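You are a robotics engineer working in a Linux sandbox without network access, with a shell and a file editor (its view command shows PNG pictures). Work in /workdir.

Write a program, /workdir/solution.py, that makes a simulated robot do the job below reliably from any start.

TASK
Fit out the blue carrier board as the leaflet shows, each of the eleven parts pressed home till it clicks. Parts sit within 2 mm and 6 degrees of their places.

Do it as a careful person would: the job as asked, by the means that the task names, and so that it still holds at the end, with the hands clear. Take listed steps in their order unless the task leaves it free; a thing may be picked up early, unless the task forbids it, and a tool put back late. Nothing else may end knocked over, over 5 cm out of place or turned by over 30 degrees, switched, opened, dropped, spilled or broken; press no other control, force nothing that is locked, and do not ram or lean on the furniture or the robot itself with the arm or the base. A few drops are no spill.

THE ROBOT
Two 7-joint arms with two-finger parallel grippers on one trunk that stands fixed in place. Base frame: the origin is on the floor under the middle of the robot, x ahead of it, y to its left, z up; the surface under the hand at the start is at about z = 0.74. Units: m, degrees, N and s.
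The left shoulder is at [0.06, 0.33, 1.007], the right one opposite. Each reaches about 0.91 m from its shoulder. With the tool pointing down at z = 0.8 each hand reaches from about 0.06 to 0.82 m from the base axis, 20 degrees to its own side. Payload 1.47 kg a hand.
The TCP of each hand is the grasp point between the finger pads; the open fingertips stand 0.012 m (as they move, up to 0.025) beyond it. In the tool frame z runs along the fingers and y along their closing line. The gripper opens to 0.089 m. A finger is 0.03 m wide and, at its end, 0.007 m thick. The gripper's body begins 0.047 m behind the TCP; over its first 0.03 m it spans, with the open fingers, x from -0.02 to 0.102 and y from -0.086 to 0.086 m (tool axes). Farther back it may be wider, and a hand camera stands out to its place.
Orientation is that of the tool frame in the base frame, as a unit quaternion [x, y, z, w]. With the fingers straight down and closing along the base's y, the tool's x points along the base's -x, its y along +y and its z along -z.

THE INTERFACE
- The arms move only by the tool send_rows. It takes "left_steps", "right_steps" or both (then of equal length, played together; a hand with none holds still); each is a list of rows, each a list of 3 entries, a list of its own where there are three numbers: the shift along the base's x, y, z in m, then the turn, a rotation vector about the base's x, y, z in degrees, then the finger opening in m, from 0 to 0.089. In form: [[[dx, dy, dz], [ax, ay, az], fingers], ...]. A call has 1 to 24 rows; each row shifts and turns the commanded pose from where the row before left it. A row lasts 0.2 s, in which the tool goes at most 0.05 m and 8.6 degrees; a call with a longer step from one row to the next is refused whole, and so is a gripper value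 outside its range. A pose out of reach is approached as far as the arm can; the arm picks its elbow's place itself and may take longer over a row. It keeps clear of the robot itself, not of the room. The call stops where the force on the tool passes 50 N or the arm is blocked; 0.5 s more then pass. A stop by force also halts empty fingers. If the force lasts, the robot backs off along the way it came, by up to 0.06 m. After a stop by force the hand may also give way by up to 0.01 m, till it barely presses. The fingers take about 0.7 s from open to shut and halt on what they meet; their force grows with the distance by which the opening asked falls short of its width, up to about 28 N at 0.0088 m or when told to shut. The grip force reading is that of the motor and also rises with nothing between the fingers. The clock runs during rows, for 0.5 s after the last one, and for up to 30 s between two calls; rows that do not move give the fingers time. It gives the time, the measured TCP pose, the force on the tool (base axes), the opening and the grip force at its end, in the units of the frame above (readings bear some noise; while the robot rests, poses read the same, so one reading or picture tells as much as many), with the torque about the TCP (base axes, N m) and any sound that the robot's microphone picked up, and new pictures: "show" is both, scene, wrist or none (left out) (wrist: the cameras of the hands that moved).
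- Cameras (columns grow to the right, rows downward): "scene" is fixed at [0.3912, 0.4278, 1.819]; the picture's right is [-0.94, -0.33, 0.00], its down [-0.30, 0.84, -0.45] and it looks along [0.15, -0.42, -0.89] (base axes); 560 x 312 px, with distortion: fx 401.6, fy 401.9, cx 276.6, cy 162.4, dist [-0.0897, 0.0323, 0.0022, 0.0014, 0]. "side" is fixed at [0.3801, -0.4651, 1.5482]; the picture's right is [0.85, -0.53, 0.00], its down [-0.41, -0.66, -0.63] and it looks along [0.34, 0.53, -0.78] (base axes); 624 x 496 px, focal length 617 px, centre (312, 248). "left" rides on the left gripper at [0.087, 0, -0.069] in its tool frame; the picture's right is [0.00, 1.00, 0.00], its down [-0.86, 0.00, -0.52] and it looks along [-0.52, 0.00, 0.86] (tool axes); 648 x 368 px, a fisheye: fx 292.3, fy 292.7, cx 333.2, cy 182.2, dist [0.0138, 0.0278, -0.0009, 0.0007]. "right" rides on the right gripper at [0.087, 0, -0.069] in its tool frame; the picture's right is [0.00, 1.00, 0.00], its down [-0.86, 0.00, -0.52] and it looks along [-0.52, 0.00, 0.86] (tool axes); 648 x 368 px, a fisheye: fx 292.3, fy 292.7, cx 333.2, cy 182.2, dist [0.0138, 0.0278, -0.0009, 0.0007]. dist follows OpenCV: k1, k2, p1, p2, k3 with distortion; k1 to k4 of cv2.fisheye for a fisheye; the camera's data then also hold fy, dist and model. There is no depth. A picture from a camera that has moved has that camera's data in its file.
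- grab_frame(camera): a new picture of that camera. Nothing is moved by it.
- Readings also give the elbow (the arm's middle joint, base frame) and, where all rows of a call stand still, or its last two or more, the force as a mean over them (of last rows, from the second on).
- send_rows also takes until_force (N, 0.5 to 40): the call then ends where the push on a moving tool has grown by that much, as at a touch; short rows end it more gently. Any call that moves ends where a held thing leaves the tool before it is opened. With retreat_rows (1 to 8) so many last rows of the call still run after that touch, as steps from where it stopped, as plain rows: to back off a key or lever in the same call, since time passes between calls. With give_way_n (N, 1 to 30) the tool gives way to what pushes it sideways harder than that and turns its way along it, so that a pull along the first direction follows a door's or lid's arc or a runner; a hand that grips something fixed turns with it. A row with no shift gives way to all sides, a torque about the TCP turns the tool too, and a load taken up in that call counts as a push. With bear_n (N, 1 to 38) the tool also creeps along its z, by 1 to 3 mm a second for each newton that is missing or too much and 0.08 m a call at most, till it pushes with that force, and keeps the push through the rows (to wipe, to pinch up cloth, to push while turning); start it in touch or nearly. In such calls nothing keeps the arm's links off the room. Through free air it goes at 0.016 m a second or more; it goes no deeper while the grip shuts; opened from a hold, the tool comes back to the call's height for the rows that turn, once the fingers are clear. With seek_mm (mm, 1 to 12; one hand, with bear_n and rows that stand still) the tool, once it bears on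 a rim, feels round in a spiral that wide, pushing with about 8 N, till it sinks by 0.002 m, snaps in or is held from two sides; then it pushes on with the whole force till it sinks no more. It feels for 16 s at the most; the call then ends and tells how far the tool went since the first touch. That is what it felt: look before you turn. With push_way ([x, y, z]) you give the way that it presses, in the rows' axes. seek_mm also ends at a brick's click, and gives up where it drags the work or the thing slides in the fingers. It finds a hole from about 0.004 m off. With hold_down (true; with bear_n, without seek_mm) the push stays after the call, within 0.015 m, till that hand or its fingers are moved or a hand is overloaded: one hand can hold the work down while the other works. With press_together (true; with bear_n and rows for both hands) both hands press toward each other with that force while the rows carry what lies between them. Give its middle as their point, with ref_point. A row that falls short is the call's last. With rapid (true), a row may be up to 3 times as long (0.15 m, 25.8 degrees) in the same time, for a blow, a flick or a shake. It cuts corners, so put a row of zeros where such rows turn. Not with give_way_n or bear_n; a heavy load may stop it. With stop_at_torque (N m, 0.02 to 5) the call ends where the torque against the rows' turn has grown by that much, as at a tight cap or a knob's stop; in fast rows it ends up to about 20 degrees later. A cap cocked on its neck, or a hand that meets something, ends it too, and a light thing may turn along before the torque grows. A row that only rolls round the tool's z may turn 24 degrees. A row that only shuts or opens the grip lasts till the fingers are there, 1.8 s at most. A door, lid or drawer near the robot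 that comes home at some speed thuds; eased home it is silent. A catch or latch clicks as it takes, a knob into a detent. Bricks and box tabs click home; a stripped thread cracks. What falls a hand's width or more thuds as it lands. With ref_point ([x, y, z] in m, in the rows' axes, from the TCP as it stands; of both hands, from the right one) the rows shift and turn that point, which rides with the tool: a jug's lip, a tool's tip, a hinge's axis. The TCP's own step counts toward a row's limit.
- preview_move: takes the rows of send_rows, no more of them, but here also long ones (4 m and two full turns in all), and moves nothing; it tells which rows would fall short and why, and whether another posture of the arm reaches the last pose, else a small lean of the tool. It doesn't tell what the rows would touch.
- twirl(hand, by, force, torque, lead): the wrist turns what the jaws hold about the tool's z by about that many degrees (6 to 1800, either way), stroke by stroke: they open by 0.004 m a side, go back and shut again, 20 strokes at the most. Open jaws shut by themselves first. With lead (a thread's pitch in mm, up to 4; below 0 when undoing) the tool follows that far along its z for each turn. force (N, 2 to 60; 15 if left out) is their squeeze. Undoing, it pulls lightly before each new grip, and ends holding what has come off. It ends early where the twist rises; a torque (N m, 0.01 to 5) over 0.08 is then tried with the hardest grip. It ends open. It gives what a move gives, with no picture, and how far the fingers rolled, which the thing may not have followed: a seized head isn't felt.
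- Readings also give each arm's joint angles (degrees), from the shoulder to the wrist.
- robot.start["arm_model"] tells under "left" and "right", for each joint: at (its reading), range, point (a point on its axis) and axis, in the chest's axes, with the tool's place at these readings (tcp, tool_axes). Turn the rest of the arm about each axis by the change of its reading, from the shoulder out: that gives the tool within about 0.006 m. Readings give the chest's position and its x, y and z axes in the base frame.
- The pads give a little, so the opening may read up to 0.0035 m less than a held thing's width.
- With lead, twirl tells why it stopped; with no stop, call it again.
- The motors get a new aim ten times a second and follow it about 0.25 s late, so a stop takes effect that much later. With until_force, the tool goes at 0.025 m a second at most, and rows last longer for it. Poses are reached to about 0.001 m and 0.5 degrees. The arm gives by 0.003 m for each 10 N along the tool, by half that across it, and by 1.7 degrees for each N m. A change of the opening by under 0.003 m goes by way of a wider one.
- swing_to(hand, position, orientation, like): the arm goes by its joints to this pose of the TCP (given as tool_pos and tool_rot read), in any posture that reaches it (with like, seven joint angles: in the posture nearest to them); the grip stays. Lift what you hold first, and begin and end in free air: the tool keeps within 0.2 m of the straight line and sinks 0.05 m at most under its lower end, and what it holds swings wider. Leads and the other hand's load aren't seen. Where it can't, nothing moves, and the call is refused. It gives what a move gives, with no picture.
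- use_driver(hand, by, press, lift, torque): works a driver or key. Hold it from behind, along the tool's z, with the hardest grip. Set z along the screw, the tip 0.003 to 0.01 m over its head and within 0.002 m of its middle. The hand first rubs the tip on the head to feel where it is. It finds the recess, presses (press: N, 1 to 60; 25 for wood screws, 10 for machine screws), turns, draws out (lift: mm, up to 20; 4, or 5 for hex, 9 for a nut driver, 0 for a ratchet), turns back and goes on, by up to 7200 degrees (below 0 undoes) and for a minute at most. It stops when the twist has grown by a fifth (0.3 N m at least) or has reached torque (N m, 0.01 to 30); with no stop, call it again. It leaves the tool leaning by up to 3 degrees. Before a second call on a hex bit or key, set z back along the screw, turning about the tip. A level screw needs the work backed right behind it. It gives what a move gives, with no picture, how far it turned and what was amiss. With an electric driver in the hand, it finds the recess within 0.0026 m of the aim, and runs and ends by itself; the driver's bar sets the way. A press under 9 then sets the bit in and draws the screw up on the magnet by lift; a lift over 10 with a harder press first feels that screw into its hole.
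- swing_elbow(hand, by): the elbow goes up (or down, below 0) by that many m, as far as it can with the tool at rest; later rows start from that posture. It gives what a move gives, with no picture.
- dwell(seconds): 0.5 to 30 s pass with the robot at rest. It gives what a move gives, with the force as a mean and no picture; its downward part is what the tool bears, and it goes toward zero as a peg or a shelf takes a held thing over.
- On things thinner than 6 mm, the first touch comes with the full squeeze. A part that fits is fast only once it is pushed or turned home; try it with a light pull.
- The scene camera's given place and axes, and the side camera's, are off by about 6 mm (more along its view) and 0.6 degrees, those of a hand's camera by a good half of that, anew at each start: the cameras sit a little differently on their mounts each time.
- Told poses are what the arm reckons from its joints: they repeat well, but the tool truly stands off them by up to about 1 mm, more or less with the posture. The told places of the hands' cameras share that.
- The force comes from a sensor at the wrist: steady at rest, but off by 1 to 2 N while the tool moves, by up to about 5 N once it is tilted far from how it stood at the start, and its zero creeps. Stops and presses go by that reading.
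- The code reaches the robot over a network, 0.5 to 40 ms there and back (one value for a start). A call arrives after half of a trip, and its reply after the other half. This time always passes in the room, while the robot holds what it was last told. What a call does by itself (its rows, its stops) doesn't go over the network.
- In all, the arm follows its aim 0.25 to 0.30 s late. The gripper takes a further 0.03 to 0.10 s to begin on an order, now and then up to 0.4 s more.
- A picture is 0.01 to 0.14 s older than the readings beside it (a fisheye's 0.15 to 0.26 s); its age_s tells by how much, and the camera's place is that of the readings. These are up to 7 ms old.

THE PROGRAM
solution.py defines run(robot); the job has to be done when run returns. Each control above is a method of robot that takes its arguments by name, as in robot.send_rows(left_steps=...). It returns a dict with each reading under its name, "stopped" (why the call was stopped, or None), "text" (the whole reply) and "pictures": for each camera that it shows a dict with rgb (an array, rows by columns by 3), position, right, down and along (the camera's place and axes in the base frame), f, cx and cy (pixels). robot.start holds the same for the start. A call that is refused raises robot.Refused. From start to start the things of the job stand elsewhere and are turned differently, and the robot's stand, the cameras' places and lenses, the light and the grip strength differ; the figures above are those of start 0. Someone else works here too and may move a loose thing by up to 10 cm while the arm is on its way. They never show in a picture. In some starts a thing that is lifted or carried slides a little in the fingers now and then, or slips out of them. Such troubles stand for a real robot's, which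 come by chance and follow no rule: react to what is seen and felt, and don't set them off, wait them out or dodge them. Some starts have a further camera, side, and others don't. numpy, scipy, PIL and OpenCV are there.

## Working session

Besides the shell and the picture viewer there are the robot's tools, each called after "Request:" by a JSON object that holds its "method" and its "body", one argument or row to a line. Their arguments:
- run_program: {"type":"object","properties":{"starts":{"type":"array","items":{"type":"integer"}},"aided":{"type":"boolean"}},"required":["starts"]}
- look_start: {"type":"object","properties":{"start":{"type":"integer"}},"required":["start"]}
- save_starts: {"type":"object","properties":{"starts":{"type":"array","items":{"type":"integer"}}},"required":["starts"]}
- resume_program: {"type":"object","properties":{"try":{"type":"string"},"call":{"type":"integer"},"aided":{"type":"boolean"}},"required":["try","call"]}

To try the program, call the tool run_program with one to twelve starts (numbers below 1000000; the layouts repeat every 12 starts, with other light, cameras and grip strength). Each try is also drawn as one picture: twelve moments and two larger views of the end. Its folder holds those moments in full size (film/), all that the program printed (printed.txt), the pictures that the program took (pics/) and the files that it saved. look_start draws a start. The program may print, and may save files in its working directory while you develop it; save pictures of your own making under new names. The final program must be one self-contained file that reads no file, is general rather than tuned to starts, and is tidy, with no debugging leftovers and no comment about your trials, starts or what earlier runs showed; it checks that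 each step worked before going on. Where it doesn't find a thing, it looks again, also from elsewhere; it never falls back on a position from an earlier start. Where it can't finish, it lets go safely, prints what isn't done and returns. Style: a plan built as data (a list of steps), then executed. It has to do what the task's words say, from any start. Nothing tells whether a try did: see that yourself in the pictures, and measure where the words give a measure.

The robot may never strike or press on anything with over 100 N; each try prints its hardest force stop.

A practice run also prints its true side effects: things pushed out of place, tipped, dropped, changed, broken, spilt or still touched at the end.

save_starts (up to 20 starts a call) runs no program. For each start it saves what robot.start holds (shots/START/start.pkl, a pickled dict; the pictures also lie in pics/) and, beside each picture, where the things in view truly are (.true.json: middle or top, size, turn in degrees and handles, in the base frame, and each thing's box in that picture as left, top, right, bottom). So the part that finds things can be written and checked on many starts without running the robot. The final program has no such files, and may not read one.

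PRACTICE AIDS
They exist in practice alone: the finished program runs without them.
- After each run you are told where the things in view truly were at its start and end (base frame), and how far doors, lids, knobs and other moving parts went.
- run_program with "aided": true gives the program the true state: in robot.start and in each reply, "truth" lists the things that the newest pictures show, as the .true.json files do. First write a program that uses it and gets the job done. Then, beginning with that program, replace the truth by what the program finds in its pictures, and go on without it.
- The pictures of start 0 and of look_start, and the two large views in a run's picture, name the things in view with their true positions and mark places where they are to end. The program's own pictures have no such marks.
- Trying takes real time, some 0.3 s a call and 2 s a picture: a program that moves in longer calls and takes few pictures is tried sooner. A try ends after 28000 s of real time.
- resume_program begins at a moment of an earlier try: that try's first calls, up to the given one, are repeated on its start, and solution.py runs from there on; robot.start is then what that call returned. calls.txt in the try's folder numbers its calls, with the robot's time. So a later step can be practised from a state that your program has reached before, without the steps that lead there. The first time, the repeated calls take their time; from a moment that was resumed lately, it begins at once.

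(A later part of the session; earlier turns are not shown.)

```bash
cd /workdir && cat src/55_grips.py; cat src/60_job.py | head -330
```

```text
# ---------------------------------------------------------------- choosing grips

@dataclass
class Grip:
    """The tool's pose and the way that the hand comes in by, both in the frame of the part."""
    tool: np.ndarray
    way: np.ndarray
    width: float
    opening: float
    cost: float
    arm: Arm = None
    purpose: str = None


def hand_room(width, opening, slack):
    """The room that a hand needs while its fingers close from an opening to a width."""
    swept = [(np.minimum(a[0], b[0]), np.maximum(a[1], b[1])) for a, b in zip(finger_boxes(width), finger_boxes(opening))]
    swept += [np.array(b[:2]) for b in PALM]
    return Shape([(low - margin, high + margin, "unknown") for low, high in swept
                  for margin in [slack if high[2] > 0 else 3.0]], 0)


def skyline(scene, clutter, centre, reach=0.13, cell=2.5 * MM):
    """The highest points of a scene and of the clutter round a place."""
    points = np.concatenate([clutter] + [carry(T, np.r_[shape.corners, shape.edges, shape.faces]) for shape, T in scene])
    points = points[np.linalg.norm(points[:, :2] - centre[:2], axis=1) < reach]
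    points = points[np.argsort(-points[:, 2])]
    return points[np.unique(np.floor(points[:, :2] / cell), axis=0, return_index=True)[1]]


def tool_axes(closing, up, lean=0.0, skew=0.0):
    """A hand that comes from above, closes along one axis, and is leant about that axis or skewed about the other."""
    return spin(up, skew * DEG) @ spin(closing, lean * DEG) @ np.column_stack([np.cross(up, closing), closing, -up])


class Site:
    """A part at some pose with what stands round it, and the grips that leave the hand free there."""

    def __init__(self, part, T, scene, bench):
        self.part, self.pose, self.scene, self.bench, self.slack = part, T, scene, bench, 1.0
        clutter = bench.clutter[part.body.clearance(carry(inverse(T), bench.clutter)) > 3 * MM]
        self.points = carry(inverse(T), skyline(scene, clutter, T[:3, 3]))
        axis = np.abs(T[2, :3]).argmax()
        self.up = np.eye(3)[axis] * np.sign(T[2, axis])
        self.level = [sign * e for e in np.delete(np.eye(3), axis, 0) for sign in (1, -1)]
        self.size, self.underside = np.ptp(part.body.bounds, axis=0), (part.body.corners @ self.up).min()

    def grip(self, axes, way, slide, play, floor):
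        """The deepest grip with the tool slid along its x, and the patch of the part that the pads then cover."""
        shape, body = self.part.shape, self.part.body
        tool = pose(body.middle + axes[:, 0] * slide, axes)
        local = carry(inverse(tool), shape.edges)
        between_pads = local[np.abs(local[:, 0]) < 16 * MM, 1]
        if len(between_pads) < 2 or np.ptp(between_pads) + 2 * play > WIDE_OPEN:
            return None, []
        width, tool = np.ptp(between_pads), tool @ pose(EY * (between_pads.min() + between_pads.max()) / 2)
        room = hand_room(width, width + 2 * play, self.slack)
        corners = carry(tool, room.corners)
        depth = min(room.headroom(carry(inverse(tool), self.points), way @ axes),
                    ((corners @ self.up).min() - floor) / (way @ self.up),
                    (carry(self.pose, corners)[:, 2].min() - self.bench.table) / (self.pose[2, :3] @ way))
        tool = shifted(tool, -way * depth)
        face = carry(inverse(tool), self.part.sections[np.abs(axes[:, 1]).argmax()])
        patch = face[(np.abs(face[:, 0]) < 14.5 * MM) & (face[:, 2] < tip_length(width) - 0.5 * MM)]
        return Grip(tool, way, width, width + 2 * play, 0.0), carry(tool, patch)

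    def repeats(self, grip):
        """How often a grip like this one has missed here before."""
        return sum(gap(T, self.pose)[0] < 0.01 and abs(missed.opening - grip.opening) < 3 * MM
                   and abs((T @ missed.tool)[:3, 1] @ (self.pose @ grip.tool)[:3, 1]) > 0.99 for T, missed in self.part.misses)

    def best(self, purpose, arms, aims, slides, floor, judge, goals=()):
        """The cheapest grip that an arm reaches here and at one of the goals; an aim is (cost, axes, way)."""
        best = None
        for cost, axes, way in sorted(aims, key=lambda aim: aim[0]):
            if best and cost + 0.3 > best.cost:
                break
            rough = self.pose @ pose(self.part.body.middle - axes[:, 2] * 0.02, axes)
            if all(arm.effort(rough, self.pose[:3, :3] @ way) == np.inf for arm in arms):
                continue
            grips = []
            for slide, play in itertools.product(slides, (7 * MM, 4 * MM, 2 * MM)):
                grip, patch = self.grip(axes, way, slide, play, floor)
                if len(patch) >= 12:
                    grip.cost = (cost + judge(patch.mean(0) - self.part.body.middle) + 2 * MM / play + 30 / len(patch)
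                                 + 5 * abs(slide) + 0.6 * self.repeats(grip))
                    grips.append(grip)
            if grips:
                grip = min(grips, key=lambda g: g.cost)
                efforts = [arm.effort(self.pose @ grip.tool, self.pose[:3, :3] @ way) + arm.detour(self.pose @ grip.tool)
                           + min((arm.effort(goal @ grip.tool) for goal in goals), default=0.0) for arm in arms]
                grip.cost, grip.arm, grip.purpose = grip.cost + 0.5 * min(efforts), arms[int(np.argmin(efforts))], purpose
                if grip.cost < (best.cost if best else np.inf):
                    best = grip
        return best

    def fitting_grip(self, arms):
        """A grip from above on the part's flat faces, by which it can be pressed into its seat."""
        if self.pose[2, 2] < 0.9:
            return None
        seat = self.bench.seat(self.part)
        self.points = np.r_[self.points, carry(inverse(seat), skyline(self.scene, self.bench.clutter, seat[:3, 3]))]
        aims = [((lean / 20) ** 2, tool_axes(closing, EZ, lean), EZ) for closing in self.level
                for lean in range(-32, 33, 8) if self.size @ np.abs(closing) < self.size[:2].min() + 2 * MM]
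        return self.best("press_home", arms, aims, np.arange(-9, 10, 3) * MM, self.part.tips, lambda off: 100 * np.hypot(*off[:2]), self.part.alike(seat))

    def giving_grip(self, arms):
        """A square grip on a part that lies, with the camera toward its contacts and its top left for the other hand."""
        if self.up[2]:
            return None
        closing = np.cross(self.up, EZ)
        wide = self.size @ np.abs(closing) > 40 * MM
        slides = np.arange(-12, 19, 3) * MM if wide else self.part.body.middle[2] - self.part.tips + np.array([17, 18]) * MM
        return self.best("hand_over", arms, [(0.0, tool_axes(closing, self.up), self.up)], slides, self.underside, lambda off: 60 * abs(off[2] + 3 * MM))

    def route(self, arms):
        """The grip by which the part goes to its seat, directly or by way of the other hand; or None."""
        return self.fitting_grip(arms) or self.giving_grip(arms)

    def any_grip(self, arms):
        """A grip that serves to move the part to a better place; where room is short, it is sought more finely."""
        leans = (45, -45) if self.up[2] < 0 else (0, 15, -15, 30, -30, 45, -45)
        for self.slack, skews, step in ((1.0, (0, 12, -12, 24, -24), 3), (0.4, (0, 4, -4, 8, -8, 18, -18), 1.5)):
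            aims = [((lean / 30) ** 2 + (skew / 15) ** 2 + 2 * abs(closing[2]), axes, -axes[:, 2])
                    for closing in self.level for lean in leans for skew in skews
                    for axes in [tool_axes(closing, self.up, lean, skew)]]
            grip = self.best("put_down", arms, aims, np.arange(-27, 28, step) * MM, self.underside,
                             lambda off: 60 * np.linalg.norm(np.cross(off, self.up)))
            if grip and grip.cost < 5:
                break
        return grip


# ---------------------------------------------------------------- the job

PLAN = [
    ("survey",),
    ("bring_out", "cooler"), ("bring_out", "relay"), ("bring_out", "power module"), ("bring_out", "blue fuse"), ("bring_out", "red fuse"),
    ("fit", "red module"), ("fit", "yellow module"), ("fit", "green module"), ("fit", "orange module"),
    ("fit", "cooler"),
    ("fit", "radio"), ("fit", "clock"),
    ("fit", "relay"), ("fit", "power module"),
    ("fit", "blue fuse"), ("fit", "red fuse"),
    ("check",),
]

# Camera places from the board's middle (ahead, toward the arm's own side), with the hand's yaw and lean.
TOUR = [(-0.22, 0.13, 0, 0), (0.04, 0.14, 0, 5), (-0.02, 0.03, 90, 0), (0.14, 0.06, 180, 20), (-0.07, 0.19, 270, 0)]
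CAMERA_HEIGHT = TABLE_HEIGHT + 0.205
MEETING = np.array([0.40, 0.0, TABLE_HEIGHT + 0.16])
AIMS_OFF = np.array([(0, 0, 0), (0, 0, 0), (0, 1, 0), (0, -1, 0), (2, 0, 0), (-2, 0, 0)]) * MM


def fit_in_hand(views, shape, T, tool):
    """The likeliest match for a held part, which may have sunk or turned between the pads."""
    closing, pads, middle = np.abs(tool[:3, 1]), tool @ pose(EZ * 0.015), pose(shape.middle)
    across, deviations = np.cross(tool[:3, 1], EZ), spread(2 - 1.8 * closing, 0.4 + 2.1 * closing)

    def odds(match):
        moved = difference(T @ middle, match.pose @ middle)
        return match.merit * np.exp(-np.sum((moved / spread((8, 8, 20 if moved[2] < 0 else 8), 20)) ** 2))

    starts = [shifted(pads @ turned(EY, angle) @ inverse(pads) @ T, (across * aside + EZ * rise) * MM)
              for aside, rise, angle in itertools.product((0, -4, 4), (0, -4, -8, 4), (0, -8, 8))]
    return max((fit(views, shape, start, [], deviations, (8, 5, 3, 2, 1.5), close=True) for start in starts), key=odds)


class Job:
    def __init__(self, robot):
        self.arms = [Arm(robot, side) for side in ("left", "right")]
        self.bench = Bench()

    def other(self, arm):
        return self.arms[arm is self.arms[0]]

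    @staticmethod
    def park(arm):
        if arm.sign * arm.tool[1, 3] < 0.42 or arm.tool[2, 3] < TABLE_HEIGHT + 0.2:
            arm.travel(arm.aside(arm.joints))

    def look(self, arm):
        view, other = arm.look(), self.other(arm)
        view.others = [(other.hand(), other.tool)]
        return view

    # ------------------------------------------------------------ finding things

    def tour(self, arm, centre, stops):
        """Views from those of the stops that the arm reaches."""
        self.park(self.other(arm))
        arm.asked, views = WIDE_OPEN, []
        for ahead, aside, yaw, lean in stops:
            T = aimed((0, 0, 0), arm.sign * yaw, lean)
            T = shifted(T, np.r_[centre[:2] + [ahead, arm.sign * aside], CAMERA_HEIGHT] - (T @ CAMERA)[:3, 3])
            if arm.strain(T) < np.inf:
                arm.travel(T)
                views.append(self.look(arm))
        return views

    def survey(self):
        """Finds the board, calibrates both cameras on it, and takes stock of the rest."""
        bench, groups = self.bench, []
        for arm in self.arms:
            views = []
            for centre in ((0.6, 0), (0.7, 0), (0.6, -0.2)):
                views += self.tour(arm, np.array(centre), [(-0.24, 0.1, 0, 0), (-0.1, 0.02, 0, 0)][:1 + (bench.board is None)])
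                fit_mount(views)
                if bench.board is not None or bench.find_board(views):
                    break
            else:
                raise Trouble("the board is not to be seen")
            groups.append(views + self.tour(arm, bench.board[:3, 3], TOUR))
        bench.register(groups)
        views = groups[0] + groups[1]
        chart = Chart(views, [(BOARD, bench.board)], bench.board[:3, 3], 0.56, 2.5 * MM)
        bench.find_holders(views, chart)
        bench.find_tall_things(views, chart)
        self.take_stock(views, bench.parts.values(), bench.board[:3, 3] - EX * 0.03, 0.35, 0.25)
        bench.find_clutter(views)

    def take_stock(self, views, parts, centre, half, enough):
        """Places those of the parts that the views show well enough, and notes where the others seem to be."""
        bench = self.bench
        for part in parts:
            part.lose()
        for slotted in (True, False):
            chart = Chart(views, bench.scene(), centre, half, 1.25 * MM)
            for part in sorted((p for p in parts if p.slotted == slotted), key=lambda p: -p.shape.radius):
                match = bench.find(part, views, chart)
                if match.evidence > 0.08:
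                    part.last = bench.settled(part, match.pose)
                    part.home = bench.seated(part, part.last)
                    if part.home or match.evidence > (0.125 if bench.in_holder(part.last) else enough):
                        part.pose = part.last
                print(f"{part.name}: {match.evidence:.2f}", part.pose is not None, None if part.last is None else part.last[:3, 3].round(4))

    def look_round(self, part, enough):
        """Looks from four sides at the place where a part was last."""
        place = part.last[:3, 3]
        ring = [(-0.1 * np.cos(yaw * DEG), -0.1 * np.sin(yaw * DEG), yaw, 15 * (place[0] > 0.65)) for yaw in (0, 90, 180, 270)]
        views = self.tour(self.arms[int(place[1] < self.bench.board[1, 3])], place, ring)
        self.take_stock(views, [part], place, 0.15, enough)

    def look_everywhere(self, part, centre, enough):
        """Looks the whole bench over for a part, and for the holders and what they hold."""
        bench = self.bench
        views = [view for arm in self.arms for view in self.tour(arm, centre, TOUR)]
        bench.find_holders(views, Chart(views, [(BOARD, bench.board)], centre, 0.56, 2.5 * MM))
        parts = [p for p in bench.parts.values() if p is part or p.pose is not None and bench.in_holder(p.pose)]
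        self.take_stock(views, parts, bench.board[:3, 3] - EX * 0.03, 0.4, enough)

    def search(self, part):
        """Looks for a part round its last place and all over the bench in turn, each time from other places."""
        for ahead, enough in ((0.04, 0.24), (-0.07, 0.19), (None, 0.13)):
            if part.last is not None:
                self.look_round(part, enough)
            if part.pose is None and ahead:
                self.look_everywhere(part, self.bench.board[:3, 3] + EX * ahead, enough)
            if part.pose is not None:
                return
        raise Trouble(f"the {part.name} is not to be seen")

    # ------------------------------------------------------------ taking and moving parts

    def site(self, part, T=None, scene=None):
        return Site(part, part.pose if T is None else T, scene or self.bench.scene(part), self.bench)

    def approach(self, part, choose):
        """Brings a hand over a part for the grip that choose(arms) gives, and checks that grip against a look from there."""
        bench, grip = self.bench, choose(self.arms)
        for _ in range(3):
            if not grip:
                raise Trouble(f"there is no room to grip the {part.name}")
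            arm = grip.arm
            self.park(self.other(arm))
            arm.asked = grip.opening
            arm.travel(part.pose @ shifted(grip.tool, grip.way * HOVER))
            known, seen = part.pose, bench.glance(part, self.look(arm))
            if seen is None:
                raise Trouble(f"the {part.name} is not where it was")
            part.pose, planned = seen, grip
            grip = choose([arm])
            if not grip and gap(known, seen)[0] < 1.5 * MM:
                part.pose, grip = known, planned
            grip = grip or choose(self.arms)
            if grip and grip.arm is arm and gap(arm.tool, part.pose @ grip.tool)[1] < 20:
                return grip
        raise Trouble(f"the {part.name} looks different each time")

    @staticmethod
    def close_on(part, grip):
        """Feels its way down to a grip and shuts the fingers; gives the way back up."""
        arm, goal, way = grip.arm, part.pose @ grip.tool, part.pose[:3, :3] @ grip.way
        above = shifted(goal, way * 0.04)
        part.misses.append((part.pose, grip))
        arm.asked = grip.opening
        arm.move(above)
        depth = tip_length(grip.opening) - carry(inverse(grip.tool), part.body.corners)[:, 2].min()
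        if grip.opening - grip.width < 6 * MM:
            if not arm.feel(shifted(goal, way * min(depth + 4 * MM, 0.035)), 0):
                arm.creep(goal, way, 2.5 * MM)
        else:
            arm.feel(goal)
        print(f"  {arm.side} grip {grip.purpose} {grip.cost:.1f} play {(grip.opening - grip.width) / 2 / MM:.0f}", (difference(goal, arm.tool) / spread(1, 1)).round(1))
        if gap(arm.tool, goal)[0] > np.clip(0.3 * depth, 2.5 * MM, 4.5 * MM):
            arm.move(above, step=0.012)
            raise Trouble(f"the fingers did not get down to the {part.name}")
        arm.rest()
        held = aligned(inverse(arm.tool) @ part.pose, part.body.middle, EY)
        arm.fingers(0.0)
        print(f"  width {grip.width / MM:.1f} {arm.opening / MM:.1f}", arm.force.round(1))
        if not 0.7 * grip.width - 1 * MM < arm.opening < grip.width + 2.5 * MM:
            arm.fingers(grip.opening)
            arm.move(above, step=0.012)
            raise Trouble(f"the fingers did not close on the {part.name}")
        arm.part, arm.grip, arm.held = part, grip, shifted(held, -EY * carry(held, part.body.middle)[1])
        grip.width, part.pose, part.clicked, part.misses = arm.opening, None, False, []
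        return way

    def lift(self, part, choose):
        grip = self.approach(part, choose)
        way = self.close_on(part, grip)
        grip.arm.move(shifted(grip.arm.tool, way * 0.012), shifted(grip.arm.tool, way * 0.05), step=0.012)

    def take(self, part):
        self.lift(part, lambda arms: self.site(part).route(arms) or self.site(part).any_grip(arms))

    @staticmethod
    def release(arm, way):
        part, arm.part = arm.part, None
        part.last = arm.tool @ arm.held
        arm.fingers(arm.grip.opening)
        arm.move(shifted(arm.tool, way * HOVER))

    def free_places(self):
        """Places in front of the board with nothing near them, the roomiest first."""
        bench = self.bench
        places = np.array([np.r_[bench.board[0, 3] - ahead, y, bench.table] for ahead in (0.17, 0.19, 0.21) for y in np.arange(-0.2, 0.21, 0.02)])
        room = np.min([shape.clearance(carry(inverse(T), places)) for shape, T in bench.scene()]
                      + [np.linalg.norm(bench.clutter - places[:, None], axis=2).min(1, initial=1)], 0)
        return places[np.argsort(np.abs(places[:, 1]) * 0.1 - room.clip(0, 0.06))]

    def lower(self, arm, goal):
        """Brings the held part down till it touches the table, and lets it go."""
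        self.park(self.other(arm))
        arm.travel(shifted(goal, EZ * 0.022))
        arm.feel(shifted(goal, -EZ * 0.008), 0.026)
        self.release(arm, -arm.tool[:3, 2])

    def put_down(self, arm):
        """Lays the held part on a free place, turned or tipped over so that it is easy to take from there."""
        part, table = arm.part, self.bench.table
        flat = pose(axes=aligned(arm.tool @ arm.held, part.body.middle, EZ)[:3, :3])
        if flat[2, 2] < -0.9:
            tipped = [flat @ turned(axis, angle) for axis in (EX, EY) for angle in (90, -90)]
            flat = min(tipped, key=lambda T: (T @ inverse(arm.held))[2, 2])
        for place in self.free_places()[:6]:
            poses = [turned(EZ, yaw) @ flat for yaw in range(0, 360, 30)]
            poses = [resting(part.shape, shifted(T, place - carry(T, part.body.middle)), table) for T in poses]
            costs = [arm.strain(T @ inverse(arm.held)) for T in poses]
            for k in np.argsort(costs)[:6]:
                if costs[k] < np.inf and self.site(part, poses[k]).route(self.arms):
                    goal = poses[k] @ inverse(arm.held)
                    return self.lower(arm, shifted(goal, EZ * (table - arm.lowest([goal]))))
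        self.let_go(arm)

    def let_go(self, arm):
        """Sets the held part down on a free place, however it may sit in the fingers."""
        goal = min((aimed(self.free_places()[0], yaw) for yaw in range(0, 360, 30)), key=arm.strain)
        self.lower(arm, shifted(goal, EZ * (self.bench.table - arm.lowest([goal]))))

    # ------------------------------------------------------------ from hand to hand

    @staticmethod
    def sideways(arm, back=0.0):
        """The hand level at the meeting place, pointing at the other side, with its camera below."""
        return pose(MEETING + EY * arm.sign * (0.025 + back), np.column_stack([-EZ, arm.sign * EX, -arm.sign * EY]))

    def hand_over(self, giver):
        """Turns a part that was lying upright, and passes it to the other hand, which takes it from above."""
        part, taker, bench = giver.part, self.other(giver), self.bench
        self.park(taker)
        giver.travel(self.sideways(giver))
        own_view, scene = self.look(giver), bench.scene(part) + [(giver.hand(2), giver.tool)]
        T = own_view.tool @ giver.held
        for look in range(3):
            grip = self.site(part, T, scene).fitting_grip([taker])
            if not grip:
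                raise Trouble(f"the {part.name} sits too deep in the fingers to be handed over")
            if look and gap(taker.tool, T @ grip.tool)[1] < 20:
                break
            taker.asked = grip.opening
            taker.travel(T @ shifted(grip.tool, grip.way * 0.04))
            match = fit_in_hand([own_view, self.look(taker)], part.shape, T, own_view.tool)
            print(f"  in the giving hand: {match.edges:.2f} {match.colour:.2f}", (difference(T, match.pose) / spread(1, 1)).round(1))
            T = match.pose if match.edges > 0.2 else T
        giver.held, part.pose = inverse(own_view.tool) @ T, T
        self.close_on(part, grip)
        giver.part = None
        giver.fingers(giver.opening + 0.03)
        self.measure(taker)

    def measure(self, arm):
        """Measures how a part sits in the hand at the meeting place; the other hand's camera sees it face on."""
        helper, part = self.other(arm), arm.part
        helper.move(self.sideways(helper, 0.05))
        view, T = self.look(helper), arm.tool @ arm.held
        match = fit_in_hand([view], part.shape, T, arm.tool)
        print(f"  face on: {match.edges:.2f} {match.colour:.2f}", (difference(T, match.pose) / spread(1, 1)).round(1))
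        if match.edges > 0.25:
            arm.held = inverse(arm.tool) @ match.pose
        helper.move(self.sideways(helper, 0.14))
        self.park(helper)

    def inspect(self, arm):
        helper = self.other(arm)
        upright = pose(MEETING + EZ * 0.005, np.diag(np.r_[np.ones(2) * np.sign((arm.tool @ arm.held)[0, 0]), 1]))
        arm.travel(upright @ inverse(arm.held))
        helper.asked = 0.05
        helper.travel(self.sideways(helper, 0.16))
        self.measure(arm)

    # ------------------------------------------------------------ pressing home

    def aim(self, arm):
        """Holds the part over its seat and looks at the board from there; gives the seat as this arm sees it."""
        part, bench = arm.part, self.bench
        seat = min(part.alike(bench.seat(part)), key=lambda T: arm.strain(T @ inverse(arm.held)))
        self.park(self.other(arm))
        arm.travel(shifted(seat, EZ * 0.02) @ inverse(arm.held))
        view = self.look(arm)
        board = fit([view], BOARD, bench.board, bench.scene()[1:] + [(part.shape, view.tool @ arm.held)],
                    spread((1, 1, 0.4), (0.1, 0.1, 0.2)), (4, 3, 2, 1.5))
        print(f"  aim: board {board.edges:.2f}", (difference(bench.board, board.pose) / spread(1, 1)).round(1))
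        return board.pose @ inverse(bench.board) @ seat if board.edges > 0.25 else seat

    def press(self, arm, seat):
        """Lowers the held part onto its seat and presses, a few newtons at a time; tells whether it clicked."""
        goal = seat @ inverse(arm.held)
        arm.move(shifted(goal, EZ * 0.018))
        arm.heard = []
        unloaded = arm.creep(goal, EZ, 1.8 * MM)
        touched = None
        for _ in range(16):
            load, left = arm.force - unloaded, difference(arm.tool, goal)
            if touched is None and load[2] > 1.2:
                touched = left[2]
            print("    ", load.round(1), (-left / spread(1, 1)).round(1), arm.heard, round(arm.opening / MM, 1))
            clicked = any("snap" in sound or "click" in sound for sound in arm.heard)
            on_rim = load[2] > 18 and left[2] - touched < 1.5 * MM
            if clicked or on_rim or load[2] > 34 or left[2] > 0.005:
                break
            self.push(arm, seat, np.r_[0.5 * load[:2], -4.0])
        self.push(arm, seat, (load - EZ).clip([-9, -9, 0], None))
        return clicked

    @staticmethod
    def push(arm, seat, force):
        """Shifts the arm's aim by as much as it gives under a force at the seat, so that the tool stays where it is."""
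        step = arm.linkage.give(arm.joints) @ np.r_[force, np.cross(seat[:3, 3] - arm.tool[:3, 3], force)]
        step[:3] += force * np.array([0.15, 0.15, 0.3]) * MM
        arm.send([step / 2, step / 2, np.zeros(6)])
```

```bash
cd /workdir && sed -n 330,440p src/60_job.py; cat dev_tail.py dev_drop.py; cat t_stock.py t_ana3.py; cat dev.py; cat build.sh; nproc
```

```text
    def press_home(self, arm):
        part = arm.part
        for attempt, off in enumerate(AIMS_OFF):
            if attempt % 2:
                self.inspect(arm)
            seat = self.aim(arm)
            part.clicked = self.press(arm, shifted(seat, off))
            if part.clicked:
                self.release(arm, EZ)
                if not self.bench.confirm(part, [self.look(arm)], seat):
                    raise Trouble(f"the {part.name} clicked but is not in its seat")
                return
            arm.move(shifted(arm.tool, EZ * 0.012), step=0.005)
        arm.grip.purpose = "let_go"
        raise Trouble(f"the {part.name} does not go home")

    # ------------------------------------------------------------ the steps of the plan

    def recover(self, part, afresh):
        """Draws both hands back after trouble, and forgets where the part is unless one of them still has it."""
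        for arm in self.arms:
            held, arm.part = arm.part, None
            arm.rest(1.0)
            if held and arm.opening > 1 * MM:
                if afresh or arm.opening < arm.grip.width - 2.5 * MM:
                    arm.grip.purpose = "let_go"
                arm.part, arm.grip.width = held, arm.opening
            elif held:
                part.last = arm.tool @ arm.held
                arm.fingers(0.008)
            if arm.lowest([arm.tool]) < CLEAR_HEIGHT:
                arm.follow(between(arm.tool, shifted(arm.tool, -arm.tool[:3, 2] * 0.04), 0.01))
        part.lose()
        if afresh and part.last is not None:
            self.bench.clutter = self.bench.clutter[np.linalg.norm(self.bench.clutter - part.last[:3, 3], axis=1) > 0.06]

    def work_on(self, part, done, take):
        """Does the next thing that a part needs till done() holds; after trouble it tries again or begins afresh."""
        troubles, recovered = 0, 0
        for _ in range(90):
            holder = next((arm for arm in self.arms if arm.part is part), None)
            try:
                if recovered < troubles:
                    self.recover(part, troubles % 2 == 0)
                    recovered = troubles
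                elif holder:
                    getattr(self, holder.grip.purpose)(holder)
                elif done():
                    return
                elif part.pose is None:
                    self.search(part)
                else:
                    take(part)
            except Trouble as trouble:
                print(trouble)
                troubles += 1
                if troubles > 11:
                    break
        raise Trouble(f"the {part.name} could not be fitted")

    def bring_out(self, name):
        """Moves a part to the front now if the parts fitted before it would be in the way later."""
        part, bench = self.bench.parts[name], self.bench
        with contextlib.suppress(Trouble):
            if part.pose is None:
                self.search(part)
            earlier = list(itertools.takewhile(lambda p: p is not part, bench.parts.values()))
            gone = [p.shape for p in earlier]
            later = [thing for thing in bench.scene(part) if thing[0] not in gone] + [(p.shape, bench.seat(p)) for p in earlier]
            if self.site(part, scene=later).route(self.arms):
                return
            now, then = (self.site(part, scene=scene).any_grip(self.arms) for scene in (None, later))
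            if now and (not then or now.cost < then.cost - 0.2):
                self.work_on(part, lambda: part.pose is not None and part.pose[0, 3] < bench.board[0, 3] - 0.1,
                             lambda _: self.lift(part, lambda arms: self.site(part).any_grip(arms)))

    def fit(self, name):
        part = self.bench.parts[name]
        self.work_on(part, lambda: part.home, self.take)

    def check(self):
        """Looks the board over once more, and fits again whatever is not in its seat."""
        bench = self.bench
        arm = min(self.arms, key=lambda a: abs(a.tool[1, 3]))
        views = self.tour(arm, bench.board[:3, 3], [(-0.2, 0.0, 0, 0), (-0.05, 0.1, 270, 0), (0.0, -0.08, 90, 0)])
        for part in bench.parts.values():
            if not bench.confirm(part, views, part.pose):
                self.fit(part.name)

    def withdraw(self):
        """Puts down whatever is still held and takes both hands clear."""
        for arm in self.arms:
            with contextlib.suppress(Trouble):
                if arm.part:
                    self.recover(arm.part, True)
                if arm.part:
                    self.let_go(arm)
            with contextlib.suppress(Trouble):
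                self.park(arm)


def run(robot):
    job = Job(robot)
    try:
        for step, *what in PLAN:
            print(step, *what)
            getattr(job, step)(*what)
    except Trouble as trouble:
        print(f"Not finished: {trouble}. Still to fit:", ", ".join(p.name for p in job.bench.parts.values() if not p.home))
    job.withdraw()


# ----- recording of fits and searches (dev)
import pickle as _pk, sys as _sys
_PARTS = {}
def _name(shape):
    if shape is BOARD: return 'BOARD'
    if shape is LEAFLET: return 'LEAFLET'
    if shape is CASE: return 'CASE'
    if shape in HOLDERS: return ('HOLDER', list(HOLDERS).index(shape))
    return _PARTS.get(id(shape)) or ('BOXES', shape.low, shape.high, shape.paint)
def _scene(scene): return [(_name(s), T) for s, T in scene]
def _view(v): return dict(n=v.n, side=v.side, opening=v.opening, mount=v.lens.mount, frame=v.lens.frame, offset=v.offset, others=_scene(v.others))
def hook(job, count, out):
    f = open(out, 'wb'); _PARTS.update({id(p.shape): p.name for p in job.bench.parts.values()})
    def put(**k): _pk.dump(dict(k, n=count(), board=job.bench.board, table=job.bench.table, bench=_scene(job.bench.scene())), f); f.flush()
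    for arm in job.arms:
        def look(arm=arm, plain=arm.look):
            v = plain(); v.n, v.side = count(), arm.side
            return v
        arm.look = look
    plain_fit = globals().setdefault('_plain_fit_in_hand', fit_in_hand)
    def in_hand(views, shape, T, tool, scene=[]):
        m = plain_fit(views, shape, T, tool)
        put(kind=_sys._getframe(1).f_code.co_name, part=_name(shape), views=[_view(v) for v in views], T=T, tool=tool, scene=_scene(scene), got=m.pose, edges=m.edges)
        return m
    globals()['fit_in_hand'] = in_hand
    b = job.bench
    def find(part, views, chart, *a, plain=b.find, **k):
        m = plain(part, views, chart, *a, **k)
        put(kind='find', part=part.name, views=[_view(v) for v in views], chart=(chart.low, chart.size, chart.cell), got=m.pose, edges=m.edges, colour=m.colour, last=part.last)
        return m
    b.find = find
    def refine(part, views, T, *a, plain=b.refine, **k):
        m = plain(part, views, T, *a, **k); by = _sys._getframe(1).f_code.co_name
        if by in ('glance', 'confirm'): put(kind=by, part=part.name, views=[_view(v) for v in views], T=T, got=m.pose, edges=m.edges, colour=m.colour)
        return m
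    b.refine = refine


# ======================= development hooks
import pickle as _pickle, time as _time, base64 as _b64, zlib as _zlib
np.set_printoptions(precision=4, suppress=True, linewidth=170)
class Recorder:
    def __init__(s, robot):
        s._r = robot; s.start = robot.start; s.Refused = robot.Refused; s.n = 0; s.t = 0
        s._f = open('calls.pkl', 'wb'); _pickle.dump(('start', {}, robot.start), s._f)
    def __getattr__(s, name):
        def call(**kw):
            try: out = getattr(s._r, name)(**kw)
            except s.Refused as e:
                _pickle.dump((name, kw, str(e)), s._f); print('REFUSED', name, e); raise
            s.n += 1; s.t = out.get('t', s.t)
            _pickle.dump((name, kw, out), s._f); s._f.flush()
            extra = [l for l in out['text'].split('\n') if not l.startswith(('t:', 'left_', 'right_', 'chest', 'taken', 'left joints', 'right joints', '[{', 'stopped in row', 'heard: snap')) and l]
            if extra: print(f'   #{s.n} {name}:', ' | '.join(extra)[:330])
            return out
        return call
def job_state(job):
    b = job.bench
    return dict(table=b.table, board=b.board, holders=[b.holders.get(h) for h in HOLDERS], tall=[(s is LEAFLET, T) for s, T in b.tall],
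                parts={k: (p.pose, p.last, p.home, p.clicked) for k, p in b.parts.items()}, arms=[(a.lens.mount, a.lens.frame, a.offsets, a.asked) for a in job.arms],
                extra={k: getattr(b, k) for k in ('clutter',) if hasattr(b, k)})
def set_state(job, st):
    b = job.bench; b.table, b.board = st['table'], st['board']; b.holders = {h: T for h, T in zip(HOLDERS, st['holders']) if T is not None}
    b.tall = [(LEAFLET if l else CASE, T) for l, T in st['tall']]
    for k, v in st['parts'].items(): b.parts[k].pose, b.parts[k].last, b.parts[k].home, b.parts[k].clicked = v
    for a, v in zip(job.arms, st['arms']): a.lens.mount, a.lens.frame, a.offsets, a.asked = v; a.offsets = list(np.reshape(a.offsets, (-1, 3))[:1] * 0) if np.ndim(a.offsets) == 1 else a.offsets
    for k, v in st.get('extra', {}).items(): setattr(b, k, v)
RESUME = None
_run, _Job = run, Job
class Job(_Job):
    def __init__(self, robot):
        super().__init__(robot); self._rec = robot; self._t0 = _time.time(); self._states = {}; hook(self, lambda: robot.n, 'fits.pkl')
        if RESUME: set_state(self, _pickle.loads(_zlib.decompress(_b64.b64decode(RESUME))))
        for step in {s[0] for s in PLAN}: setattr(self, step, self._wrap(step, getattr(self, step)))
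    def _wrap(self, step, f):
        def g(*a):
            print(f'  [call {self._rec.n} t {self._rec.t:.0f} real {_time.time() - self._t0:.0f}]')
            if self.bench.board is not None:
                self._states[(step, *a)] = (self._rec.n, job_state(self)); _pickle.dump(self._states, open('states.pkl', 'wb'))
            return f(*a)
        return g
def run(robot):
    _run(Recorder(robot))
import builtins as _bi
_LOG = []
def print(*a, **k):
    if not _LOG: _LOG.append(open('log.txt', 'w'))
    line = ' '.join(map(str, a)); _LOG[0].write(line + '\n'); _LOG[0].flush()
    if not line.startswith((' ', 'fit ', 'bring_out ', 'survey', 'check')) and ' True [' not in line: _bi.print(line)
# ----- practice only: lets chosen parts fall once on their way to the seat
_DROPS = ['red module', 'yellow module', 'green module', 'orange module', 'cooler', 'radio', 'clock']
_Job2 = Job
class Job(_Job2):
    def __init__(self, robot):
        super().__init__(robot); self._todo = list(_DROPS); self._rng = np.random.default_rng(int(abs(robot.start['left_tool_pos'][0]) * 1e4))
    def aim(self, arm):
        part = arm.part
        if part.name in self._todo:
            self._todo.remove(part.name); self.park(self.other(arm))
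            seat = min(part.alike(self.bench.seat(part)), key=lambda T: arm.strain(T @ inverse(arm.held)))
            a, b = arm.raised(arm.tool), arm.raised(seat @ inverse(arm.held)); k = self._rng.uniform(0, 1)
            arm.travel(nudged(a, difference(a, b) * k)); print('DROP', part.name, round(k, 2), arm.tool[:3, 3], 'call', self._rec.n)
            arm.part = None; arm.fingers(arm.opening + 0.008); arm.rest(); arm.part = part; arm.fingers(0.0)
        return super().aim(arm)
    def fit(self, name):
        try: super().fit(name)
        except Trouble as t:
            print('GAVE UP', t); self.withdraw()
PLAN = [s for s in PLAN if s[0] == 'survey' or s[0] == 'fit' and s[1] in _DROPS]
"""t_stock.py RUN|layout...: take_stock on the survey views"""
exec(open('/workdir/dev.py').read())
import io, contextlib
exec(open('/workdir/t_feat.py').read().split('def features')[0].split('\n',2)[2])
for a in sys.argv[1:]:
    if '_' in a:
        r=Run(a); f=r.F[0]; b=r.bench(f); vs=r.views(f); T={}
        for c in r.C[:f['n']+1]: T.update({t['name']:t for t in c[2].get('truth',[])})
        T={**truth(int(a.split('start')[1])),**T}
        for p in b.parts.values(): p.pose=None
    else:
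        s=int(a); _,vs=bench_of(s); b=full_bench(s); T=all_truth(s)
        for p in b.parts.values(): p.pose=None
    j=Job.__new__(Job); j.bench=b; t=time.time(); M={}
    plain=b.find
    def find(p,*a): M[p.name]=plain(p,*a); return M[p.name]
    b.find=find
    with contextlib.redirect_stdout(io.StringIO()): j.take_stock(vs,b.parts.values(),b.board[:3,3]-EX*0.03,0.35,0.25)
    line=a
    for p in b.parts.values():
        m=M[p.name]; tr=true_of(T,p.name); err=np.linalg.norm(carry(m.pose,p.shape.middle)-tr['centre'])*1e3 if m.merit and tr else 999
        line+=f' | {p.name[:3]}{p.name[-1]} {"!!" if err>2.7 else ""}{"??" if p.pose is None else ""}{"~~" if tr and label(p,m.pose,tr)!="true" else ""} {m.evidence:.2f}'
    print(line,round(time.time()-t),flush=True)
exec(open('/workdir/t_ana.py').read().split("if __name__")[0])
for name,score in [('merit',lambda r:r['merit']),('ev',lambda r:r['merit']*(r['found']/len(PARTS[r['part']].shape.edges))**.5),('ev cp',lambda r:r['edges']**1.3*r['cp']**.7*(r['found']/len(PARTS[r['part']].shape.edges))**.5),('ev rad',lambda r:r['merit']*(r['found']/PARTS[r['part']].shape.radius/30000)**.5)]:
    print(name)
    for nm in PARTS:
        gs=[g for k,g in G.items() if k[3]==nm and k[2]=='find']
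        t=np.sort([max(score(r) for r in g if r['label']=='true') for g in gs if any(r['label']=='true' for r in g)])
        f=np.sort([max([score(r) for r in g if r['label']=='false'],default=0) for g in gs])[::-1]
        print(f'  {nm:14s}{len(PARTS[nm].shape.edges):5d}',t[:6].round(2),np.median(t).round(2),' false',f[:6].round(2))
import glob, pickle, sys, time, json
def load(upto='99'):
    return ''.join(open(f).read() for f in sorted(glob.glob('/workdir/src/*.py')) if f.split('/')[-1] < upto)
exec(compile(load(), 'src', 'exec'))
np.set_printoptions(precision=4, suppress=True, linewidth=170)
def save(n, im): cv2.imwrite(n, np.ascontiguousarray(im[..., ::-1]) if im.ndim == 3 else im)
def grid(ims, n):
    ims = list(ims)
    while len(ims) % n: ims.append(ims[0] * 0)
    return np.vstack([np.hstack(ims[i:i + n]) for i in range(0, len(ims), n)])
def overlay(v, items, centre=None, half=None, size=400, scene=None, gamma=0.75, dots=True):
    """items: (shape,T); crop about a world point with half-size in m"""
    if centre is None: o = np.zeros(2); k = size / 648; sh = (size, int(368 * k))
    else:
        c = v.project(np.array(centre)); h = half / np.linalg.norm(v.eye - centre) * 292; o = c - h; k = size / (2 * h); sh = (size, size)
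    im = cv2.warpAffine(v.image, np.array([[k, 0, -k * o[0]], [0, k, -k * o[1]]]), sh, flags=cv2.INTER_CUBIC)
    im = (255 * (im.clip(0, 255) / 255) ** gamma).astype(np.uint8)
    for s, T in items if dots else []:
        ol = Outline(v, s, T, [x for x in (v.scene if scene is None else scene) if x[0] is not s])
        for p in (v.project(carry(T, ol.points)) - o) * k:
            cv2.circle(im, (int(p[0] * 16), int(p[1] * 16)), 16, (0, 255, 255), -1, cv2.LINE_AA, 4)
    return im
def refit_faces(obs, boxes, step, keyf=None, fixed=(), reach=2.0, prior=0.5):
    """obs: list of (view, T, scene); every distinct (axis, value, group) is one unknown; returns shifts in mm"""
    S = Shape(boxes, step); keys = {}; rows = []; rhs = []; W = []
    for v, T, scene in obs:
        ol = Outline(v, S, T, scene)
        if len(ol.points) < 4: continue
        loc = inverse(v.camera) @ T; ol.measure(loc, reach); e = ol.misfit(loc)
        J = [(ol.misfit(loc @ pose(a * 1e-5)) - e) * 100 for a in np.eye(3)]
        P = ol.points[:, None]
        on = (np.isclose(P, S.low, atol=1e-7) | np.isclose(P, S.high, atol=1e-7)) & (ol.ways[:, None] < .5)
        within = ((P > S.low - 1e-7) & (P < S.high + 1e-7)).all(2)
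        bi = ((on.sum(2) == 2) & within).argmax(1)
        for n in range(len(e)):
            r = {}
            for a in range(3):
                if ol.ways[n, a] < .5:
                    k = ('xyz'[a], round(ol.points[n, a] * 1000, 2), keyf(bi[n]) if keyf and a < 2 else '')
                    if k[:2] not in fixed: r[keys.setdefault(k, len(keys))] = J[a][n]
            rows.append(r); rhs.append(e[n]); W.append(ol.weights[n])
    A = np.zeros((len(rows), len(keys)), np.float32)
    for i, r in enumerate(rows):
        for k, x in r.items(): A[i, k] = x
    e = np.array(rhs); W = np.array(W); x = np.zeros(len(keys))
    for _ in range(8):
        w = W / (1 + ((e + A @ x) / 0.5) ** 2)
        x = -np.linalg.solve(A.T @ (A * w[:, None]) + np.eye(len(x)) / prior ** 2, A.T @ (w * e))
    return {k: (round(k[1] + x[i], 2), int((A[:, i] != 0) @ w)) for k, i in keys.items()}, np.median(np.abs(e + A @ x))
def show_faces(res, mn=8):
    G = {}
    for k, v in sorted(res[0].items(), key=lambda kv: (str(kv[0][2]), kv[0][0], kv[0][1])):
        if v[1] >= mn: G.setdefault((k[2], k[0]), []).append(f'{k[1]:g}>{v[0]:g}')
    for k, v in G.items(): print(k, ' '.join(v))
    print('median residual', res[1])
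def calls(run):
    f = open((glob.glob(f'/workdir/runs/{run}/calls.pkl') or glob.glob(f'/workdir/runs/{run}*/calls.pkl'))[0], 'rb'); out = []
    try:
        while True: out.append(pickle.load(f))
    except (EOFError, pickle.UnpicklingError): return out
def truth(s):
    T = {}
    for f in glob.glob(f'/workdir/shots/{s}/pics/*.true.json'):
        for t in json.load(open(f))['things']: T[t['name']] = t
    return T
def fit_pose(views, S, T, dev=spread(3,6), reaches=(8,5,3,2,1.5), rounds=2, scene=None):
    for r in range(rounds):
        ols=[Outline(v,S,T,v.scene+(scene or [])) for v in views]; C=[inverse(v.camera) for v in views]
        p=adjust(ols,lambda p:[c@nudged(T,p) for c in C],np.zeros(6),dev,reaches if r==0 else reaches[-2:])
        T=nudged(T,p)
    s=sum(o.support(c@T) for o,c in zip(ols,C))
    return T,s[0]/s[1]
def best_pose(views,S,t,lying,scene=None):
    out=[]
    for k in range(4):
        for f in ((1,-1) if lying else (0,)):
            R=spin(EZ,(t['yaw']+90*k)*DEG)@spin(EX,f*90*DEG)
            T=pose(np.array(t['centre'])-R@S.middle,R)
            out.append(fit_pose(views,S,T,scene=scene)+(k,f))
    return sorted(out,key=lambda o:-o[1])
def views_of(run):
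    C=calls(run); M={'left':Lens(),'right':Lens()}; vs=[]; last=C[0][2]
    for i,c in enumerate(C):
        if c[0]=='grab_frame':
            side=c[1]['camera']; v=View(c[2]['pictures'][side],last[side+'_grip_width'],M[side]); v.side=side; v.call=i
            v.reading=pose(last[side+'_tool_pos'],Rotation.from_quat(last[side+'_tool_rot']).as_matrix()); vs.append(v)
        elif isinstance(c[2],dict) and 'left_tool_pos' in c[2]: last=c[2]
    return vs
def survey(s): return views_of(f'00[67]_start{s}')
def true_of(T,name):
    k={'cooler':'copper chip cooler','radio':'purple radio stick','clock':'clock card','relay':'grey relay'}.get(name,name.replace(' module',' node module') if name!='power module' else name)
    return T.get(k)
def all_truth(s):
    T=truth(s)
    for c in calls(f'00[67]_start{s}'):
        for t in c[2].get('truth',[]): T[t['name']]=t
    return T
def bench_of(s):
    L,offs,B,table,H=pickle.load(open('/workdir/cal_all.pkl','rb'))[s]; vs=survey(s); b=Bench(); b.board,b.table,b.holders=B,table,dict(zip(HOLDERS,H))
    for v,o in zip(vs,offs): v.offset=o; v.lens.mount,v.lens.frame=L[v.side=='right']
    return b,vs
def full_bench(s):
    L,offs,B,table,H=pickle.load(open('/workdir/cal_all.pkl','rb'))[s]; b=Bench(); b.board,b.table,b.holders=B,table,dict(zip(HOLDERS,H))
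    P,tall=pickle.load(open(f'/workdir/ref/found{s}.pkl','rb')); b.tall=[(LEAFLET if l else CASE,T) for l,T in tall]
    for k,T in P.items(): b.parts[k].pose=T
    return b
def topview(items,centre=(0.62,0),k=800,size=(420,520),label=''):
    im=np.full((size[0],size[1],3),200,np.uint8); cols=list(COLOURS.values()); polys=[]
    for s,T in items:
        for c,p in zip(carry(T,s.corners).reshape(-1,8,3),s.paint): polys.append((c[:,2].max(),c,cols[p]))
    for _,c,col in sorted(polys,key=lambda e:e[0]):
        q=np.column_stack([size[1]/2-(c[:,1]-centre[1])*k,size[0]/2-(c[:,0]-centre[0])*k])
        cv2.fillConvexPoly(im,cv2.convexHull((q*16).astype(np.int32)),col,cv2.LINE_AA,4)
    cv2.putText(im,label,(5,20),0,0.6,(0,0,0),2); return im
PARTS=make_parts()
class Run:
    def __init__(s,run):
        s.dir=glob.glob(f'/workdir/runs/{run}*')[0]; s.all=calls(run); s.C=[c for c in s.all if isinstance(c[2],dict)]; s.F=[]
        try:
            f=open(s.dir+'/fits.pkl','rb')
            while True: s.F.append(pickle.load(f))
        except (EOFError,FileNotFoundError,pickle.UnpicklingError): pass
    def shape(s,n,parts=None):
        if isinstance(n,str): return {'BOARD':BOARD,'LEAFLET':LEAFLET,'CASE':CASE}.get(n) or (parts or PARTS)[n].shape
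        return list(HOLDERS)[n[1]] if n[0]=='HOLDER' else Shape([(a/MM,b/MM,list(COLOURS)[n[3][k]] if len(n)>3 else 'finger') for k,(a,b) in enumerate(zip(n[1],n[2]))],0)
    def scene(s,L,parts=None): return [(s.shape(n,parts),T) for n,T in L]
    def view(s,d):
        v=View(s.C[d['n']][2]['pictures'][d['side']],d['opening'],Lens(d['mount'],d['frame'])); v.offset=d['offset']; v.others=s.scene(d['others']); v.n=d['n']; v.side=d['side']; return v
    def views(s,f): return [s.view(d) for d in f['views']]
    def bench(s,f):
        b=Bench(); b.board,b.table=f['board'],f['table']
        for n,T in f['bench'][1:]:
            if n in('LEAFLET','CASE'): b.tall.append((s.shape(n),T))
            elif isinstance(n,str): b.parts[n].pose=T
            else: b.holders[s.shape(n)]=T
        return b
    def true(s,n,part,back=0):
        for c in s.C[n::-1][:back+1]:
            t=true_of({t['name']:t for t in c[2].get('truth',[])},part)
            if t: return t
#!/bin/bash
# build.sh [extra files]: src + extras -> solution.py
cd /workdir; cat src/*.py "$@" > solution.py; python3 -m py_compile solution.py && wc -l solution.py
2
```

```bash
cd /workdir && cat t_ana.py | head -40; cat t_feat.py | head -70; cat t_lost.py; cat ed.py; ls ref | head -80
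```

```text
exec(open('/workdir/dev.py').read())
rows=[r for f in sorted(glob.glob('ref/feat_*.pkl')) for r in pickle.load(open(f,'rb'))]
G={}
for r in rows:
    P=np.array(list(r['paints'].values())).reshape(-1,2); w=P[:,1]**0.5
    r['cp']=(w*P[:,0]/(P[:,1]+.5)).sum()/(w.sum()+1e-9); r['sm']=(r['smooth']+2)/(r['nsm']+2); r['merit']=r['edges']**1.3*r['colour']**.7
    G.setdefault((r['run'],r['n'],r['kind'],r['part']),[]).append(r)
def margins(score,lab,kind=None):
    out=[]
    for k,g in G.items():
        if kind and k[2]!=kind: continue
        t=[score(r) for r in g if r['label']=='true']; o=[r for r in g if r['label']==lab]
        if t and o: w=max(o,key=score); out.append((np.log(max(t)/score(w)),k,max([r for r in g if r['label']=='true'],key=score),w))
    return sorted(out,key=lambda e:e[0])
def d(r): return f"e{r['edges']:.2f} c{r['colour']:.2f} cp{r['cp']:.2f} f{r['found']:.0f} sm{r['sm']:.2f}"
def report(name,score,n=0):
    for lab,kind in(('alike','find'),('alike','glance'),('false','find')):
        m=margins(score,lab,kind); v=np.array([e[0] for e in m]); print(f'{name:22s}',lab,kind,len(v),v[:9].round(2),'med',np.median(v).round(2))
        for e in m[:n]: print('      ',round(e[0],2),*e[1],'|',d(e[2]),'|',d(e[3]),e[3]['how'],np.round(gap(e[2]['pose'],e[3]['pose']),3))
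if __name__=='__main__':
    report('merit',lambda r:r['merit'],7)
    for a in (.25,.5,1): report(f'found^{a}',lambda r:r['merit']*r['found']**a)
    report('sm',lambda r:r['merit']*r['sm'])
    report('cp',lambda r:r['edges']**1.3*r['cp']**.7)
    report('cp found.5',lambda r:r['edges']**1.3*r['cp']**.7*r['found']**.5,7)
    print('no true:',[k for k,g in G.items() if not any(r['label']=='true' for r in g)])
"""labelled candidates with features -> ref/feat_<run>.pkl"""
exec(open('/workdir/dev.py').read())
cv2.setNumThreads(1)
def label(p,T,t):
    if t is None or T is None: return None
    d=np.linalg.norm(carry(T,p.shape.middle)-t['centre']); tilt=np.degrees(np.arccos(T[2,2].clip(-1,1)))
    ax,off=(T[:3,0],90) if abs(T[2,0])<0.8 else (T[:3,1],180)
    dy=(np.degrees(np.arctan2(ax[1],ax[0]))-t['yaw']-off); m=180 if p.reversible else 360; dy=abs((dy+m/2)%m-m/2)
    if d<0.003 and abs(tilt-t.get('tilt',0))<14 and dy<14: return 'true'
    return 'alike' if d<0.015 else 'false'
def features(b,p,views,T):
    others=b.scene(p); vs=b.best_views(views,p.shape,T,others); out=dict(found=0,due=0,pxdue=0,smooth=0,nsm=0,paints={},nv=len(vs))
    for v in vs:
        sc=v.scene+others; ol=Outline(v,p.shape,T,sc); loc=inverse(v.camera)@T; f,d=ol.support(loc); out['found']+=f; out['due']+=d
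        pts,paint,up=visible_faces(p.shape,T,v.eye,sc)
        if not len(pts): continue
        px=v.project(pts); ins=v.inside(px)
        w=ins*np.where(up,1.0,min(0.5,0.5*(up.sum()+3)/len(up))); sh=v.shades(v.sample(px[None])[0]); sl=np.where(up,1.,2.)
        lk=np.maximum(likeness(sh,paint,sl),likeness(sh-np.outer(~up,SHADES[PAINT['wood']]),paint,sl))
        for k in np.unique(paint): out['paints'][k]=out['paints'].get(k,0)+np.array([(w*lk)[paint==k].sum(),w[paint==k].sum()])
        if len(ol.points):
            e=ol.place(loc)[0]; far=ins&(np.linalg.norm(px[:,None]-e,axis=2).min(1)>2.5)
            if far.any():
                q=px[far][None]; g=np.hypot(*[np.linalg.norm(v.shades(v.sample(q+a)[0])-v.shades(v.sample(q-a)[0]),axis=1) for a in np.eye(2)])
                out['smooth']+=np.exp(-(g/0.3)**2).sum(); out['nsm']+=far.sum()
    return out
def turns(p):
    size=np.ptp(p.body.bounds,axis=0); mid=pose(p.body.middle); out=[]
    for R in Rotation.create_group('O').as_matrix().round():
        if np.all(np.abs(np.abs(R)@size/size-1)<0.16): out.append(mid@pose(axes=R)@inverse(mid))
    return out
if __name__=='__main__':
  for run in sys.argv[1:]:
    R=Run(run); rows=[]; seen=set(); t0=time.time()
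    for f in R.F:
        if f['kind'] not in('find','glance') or (f['kind'],f['n'],f['part']) in seen or f['got'] is None: continue
        seen.add((f['kind'],f['n'],f['part'])); b=R.bench(f); p=b.parts[f['part']]; t=R.true(f['n'],p.name,70 if f['kind']=='find' else 3)
        if t is None: continue
        views=R.views(f); dev=LOOSE if f['kind']=='find' else SETTLED; C=[]
        held=b.in_holder(f['got'])
        for T in turns(p):
            if not held or T[2,2]>0: C.append(('turn',b.refine(p,views,f['got']@T,dev)))
        if p.rib: C+=[('rib',b.refine(p,views,f['got']@pose(EX*x),dev)) for x in (-p.rib,p.rib)]
        if f['kind']=='find' and not p.slotted:
            low,size,cell=f['chart']; ch=Chart(views,b.scene(p),low+size*cell/2,size*cell/2,cell)
            for k,(gs,_) in enumerate(b.guesses(p,ch)):
                if k in(0,1,3): C+=[(k,b.refine(p,views,T)) for T in gs]
        for how,m in C:
            if m.merit>0.03: rows.append(dict(features(b,p,views,m.pose),run=run,n=f['n'],kind=f['kind'],part=p.name,how=how,pose=m.pose,edges=m.edges,colour=m.colour,label=label(p,m.pose,t)))
    pickle.dump(rows,open(f'/workdir/ref/feat_{run}.pkl','wb')); print(run,len(rows),round(time.time()-t0),flush=True)
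"""t_lost.py RUN:part:first ...: views of the true place in the first finds after call `first`"""
exec(open('/workdir/dev.py').read())
ims=[]
for a in sys.argv[1:]:
    run,nm,n=a.split(':'); R=Run(run); n=int(n); fs=[f for f in R.F if f['part']==nm and f['kind']=='find' and f['n']>n][:3]
    t=R.true(fs[-1]['n'],nm,200); print(a,t,[f['n'] for f in fs]); c=np.array(t['centre']); vs=[v for f in fs for v in R.views(f)]
    vs=sorted((v for v in vs if v.inside(v.project(c),25)),key=lambda v:np.linalg.norm(v.eye-c))[:6]
    ims+=[overlay(v,[],c,0.05,260) for v in vs]+[np.zeros((260,260,3),np.uint8)]*(6-len(vs))
save('v/a.png',grid(ims,6))
def sub(f,a,b):
    f='/workdir/src/'+f if '/' not in f else f
    s=open(f).read(); assert s.count(a)==1,(f,a,s.count(a)); open(f,'w').write(s.replace(a,b))
def cut(f,a,b,new):
    f='/workdir/src/'+f if '/' not in f else f
    s=open(f).read(); i=s.index(a); j=s.index(b,i) if b else len(s); open(f,'w').write(s[:i]+new+s[j:])
feat_017_start0.pkl
feat_017_start2.pkl
feat_018_start11.pkl
feat_018_start14.pkl
feat_018_start4.pkl
feat_018_start7.pkl
feat_019_start100.pkl
feat_019_start102.pkl
feat_019_start97.pkl
feat_019_start99.pkl
feat_020_start101.pkl
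feat_020_start103.pkl
feat_020_start104.pkl
feat_020_start105.pkl
feat_020_start106.pkl
feat_020_start107.pkl
feat_020_start108.pkl
feat_020_start110.pkl
found0.pkl
found1.pkl
found10.pkl
found11.pkl
found2.pkl
found3.pkl
found4.pkl
found5.pkl
found6.pkl
found7.pkl
found8.pkl
found9.pkl
hand.pkl
poses0.pkl
poses1.pkl
poses10.pkl
poses11.pkl
poses2.pkl
poses3.pkl
poses4.pkl
poses5.pkl
poses6.pkl
poses7.pkl
poses8.pkl
poses9.pkl
```

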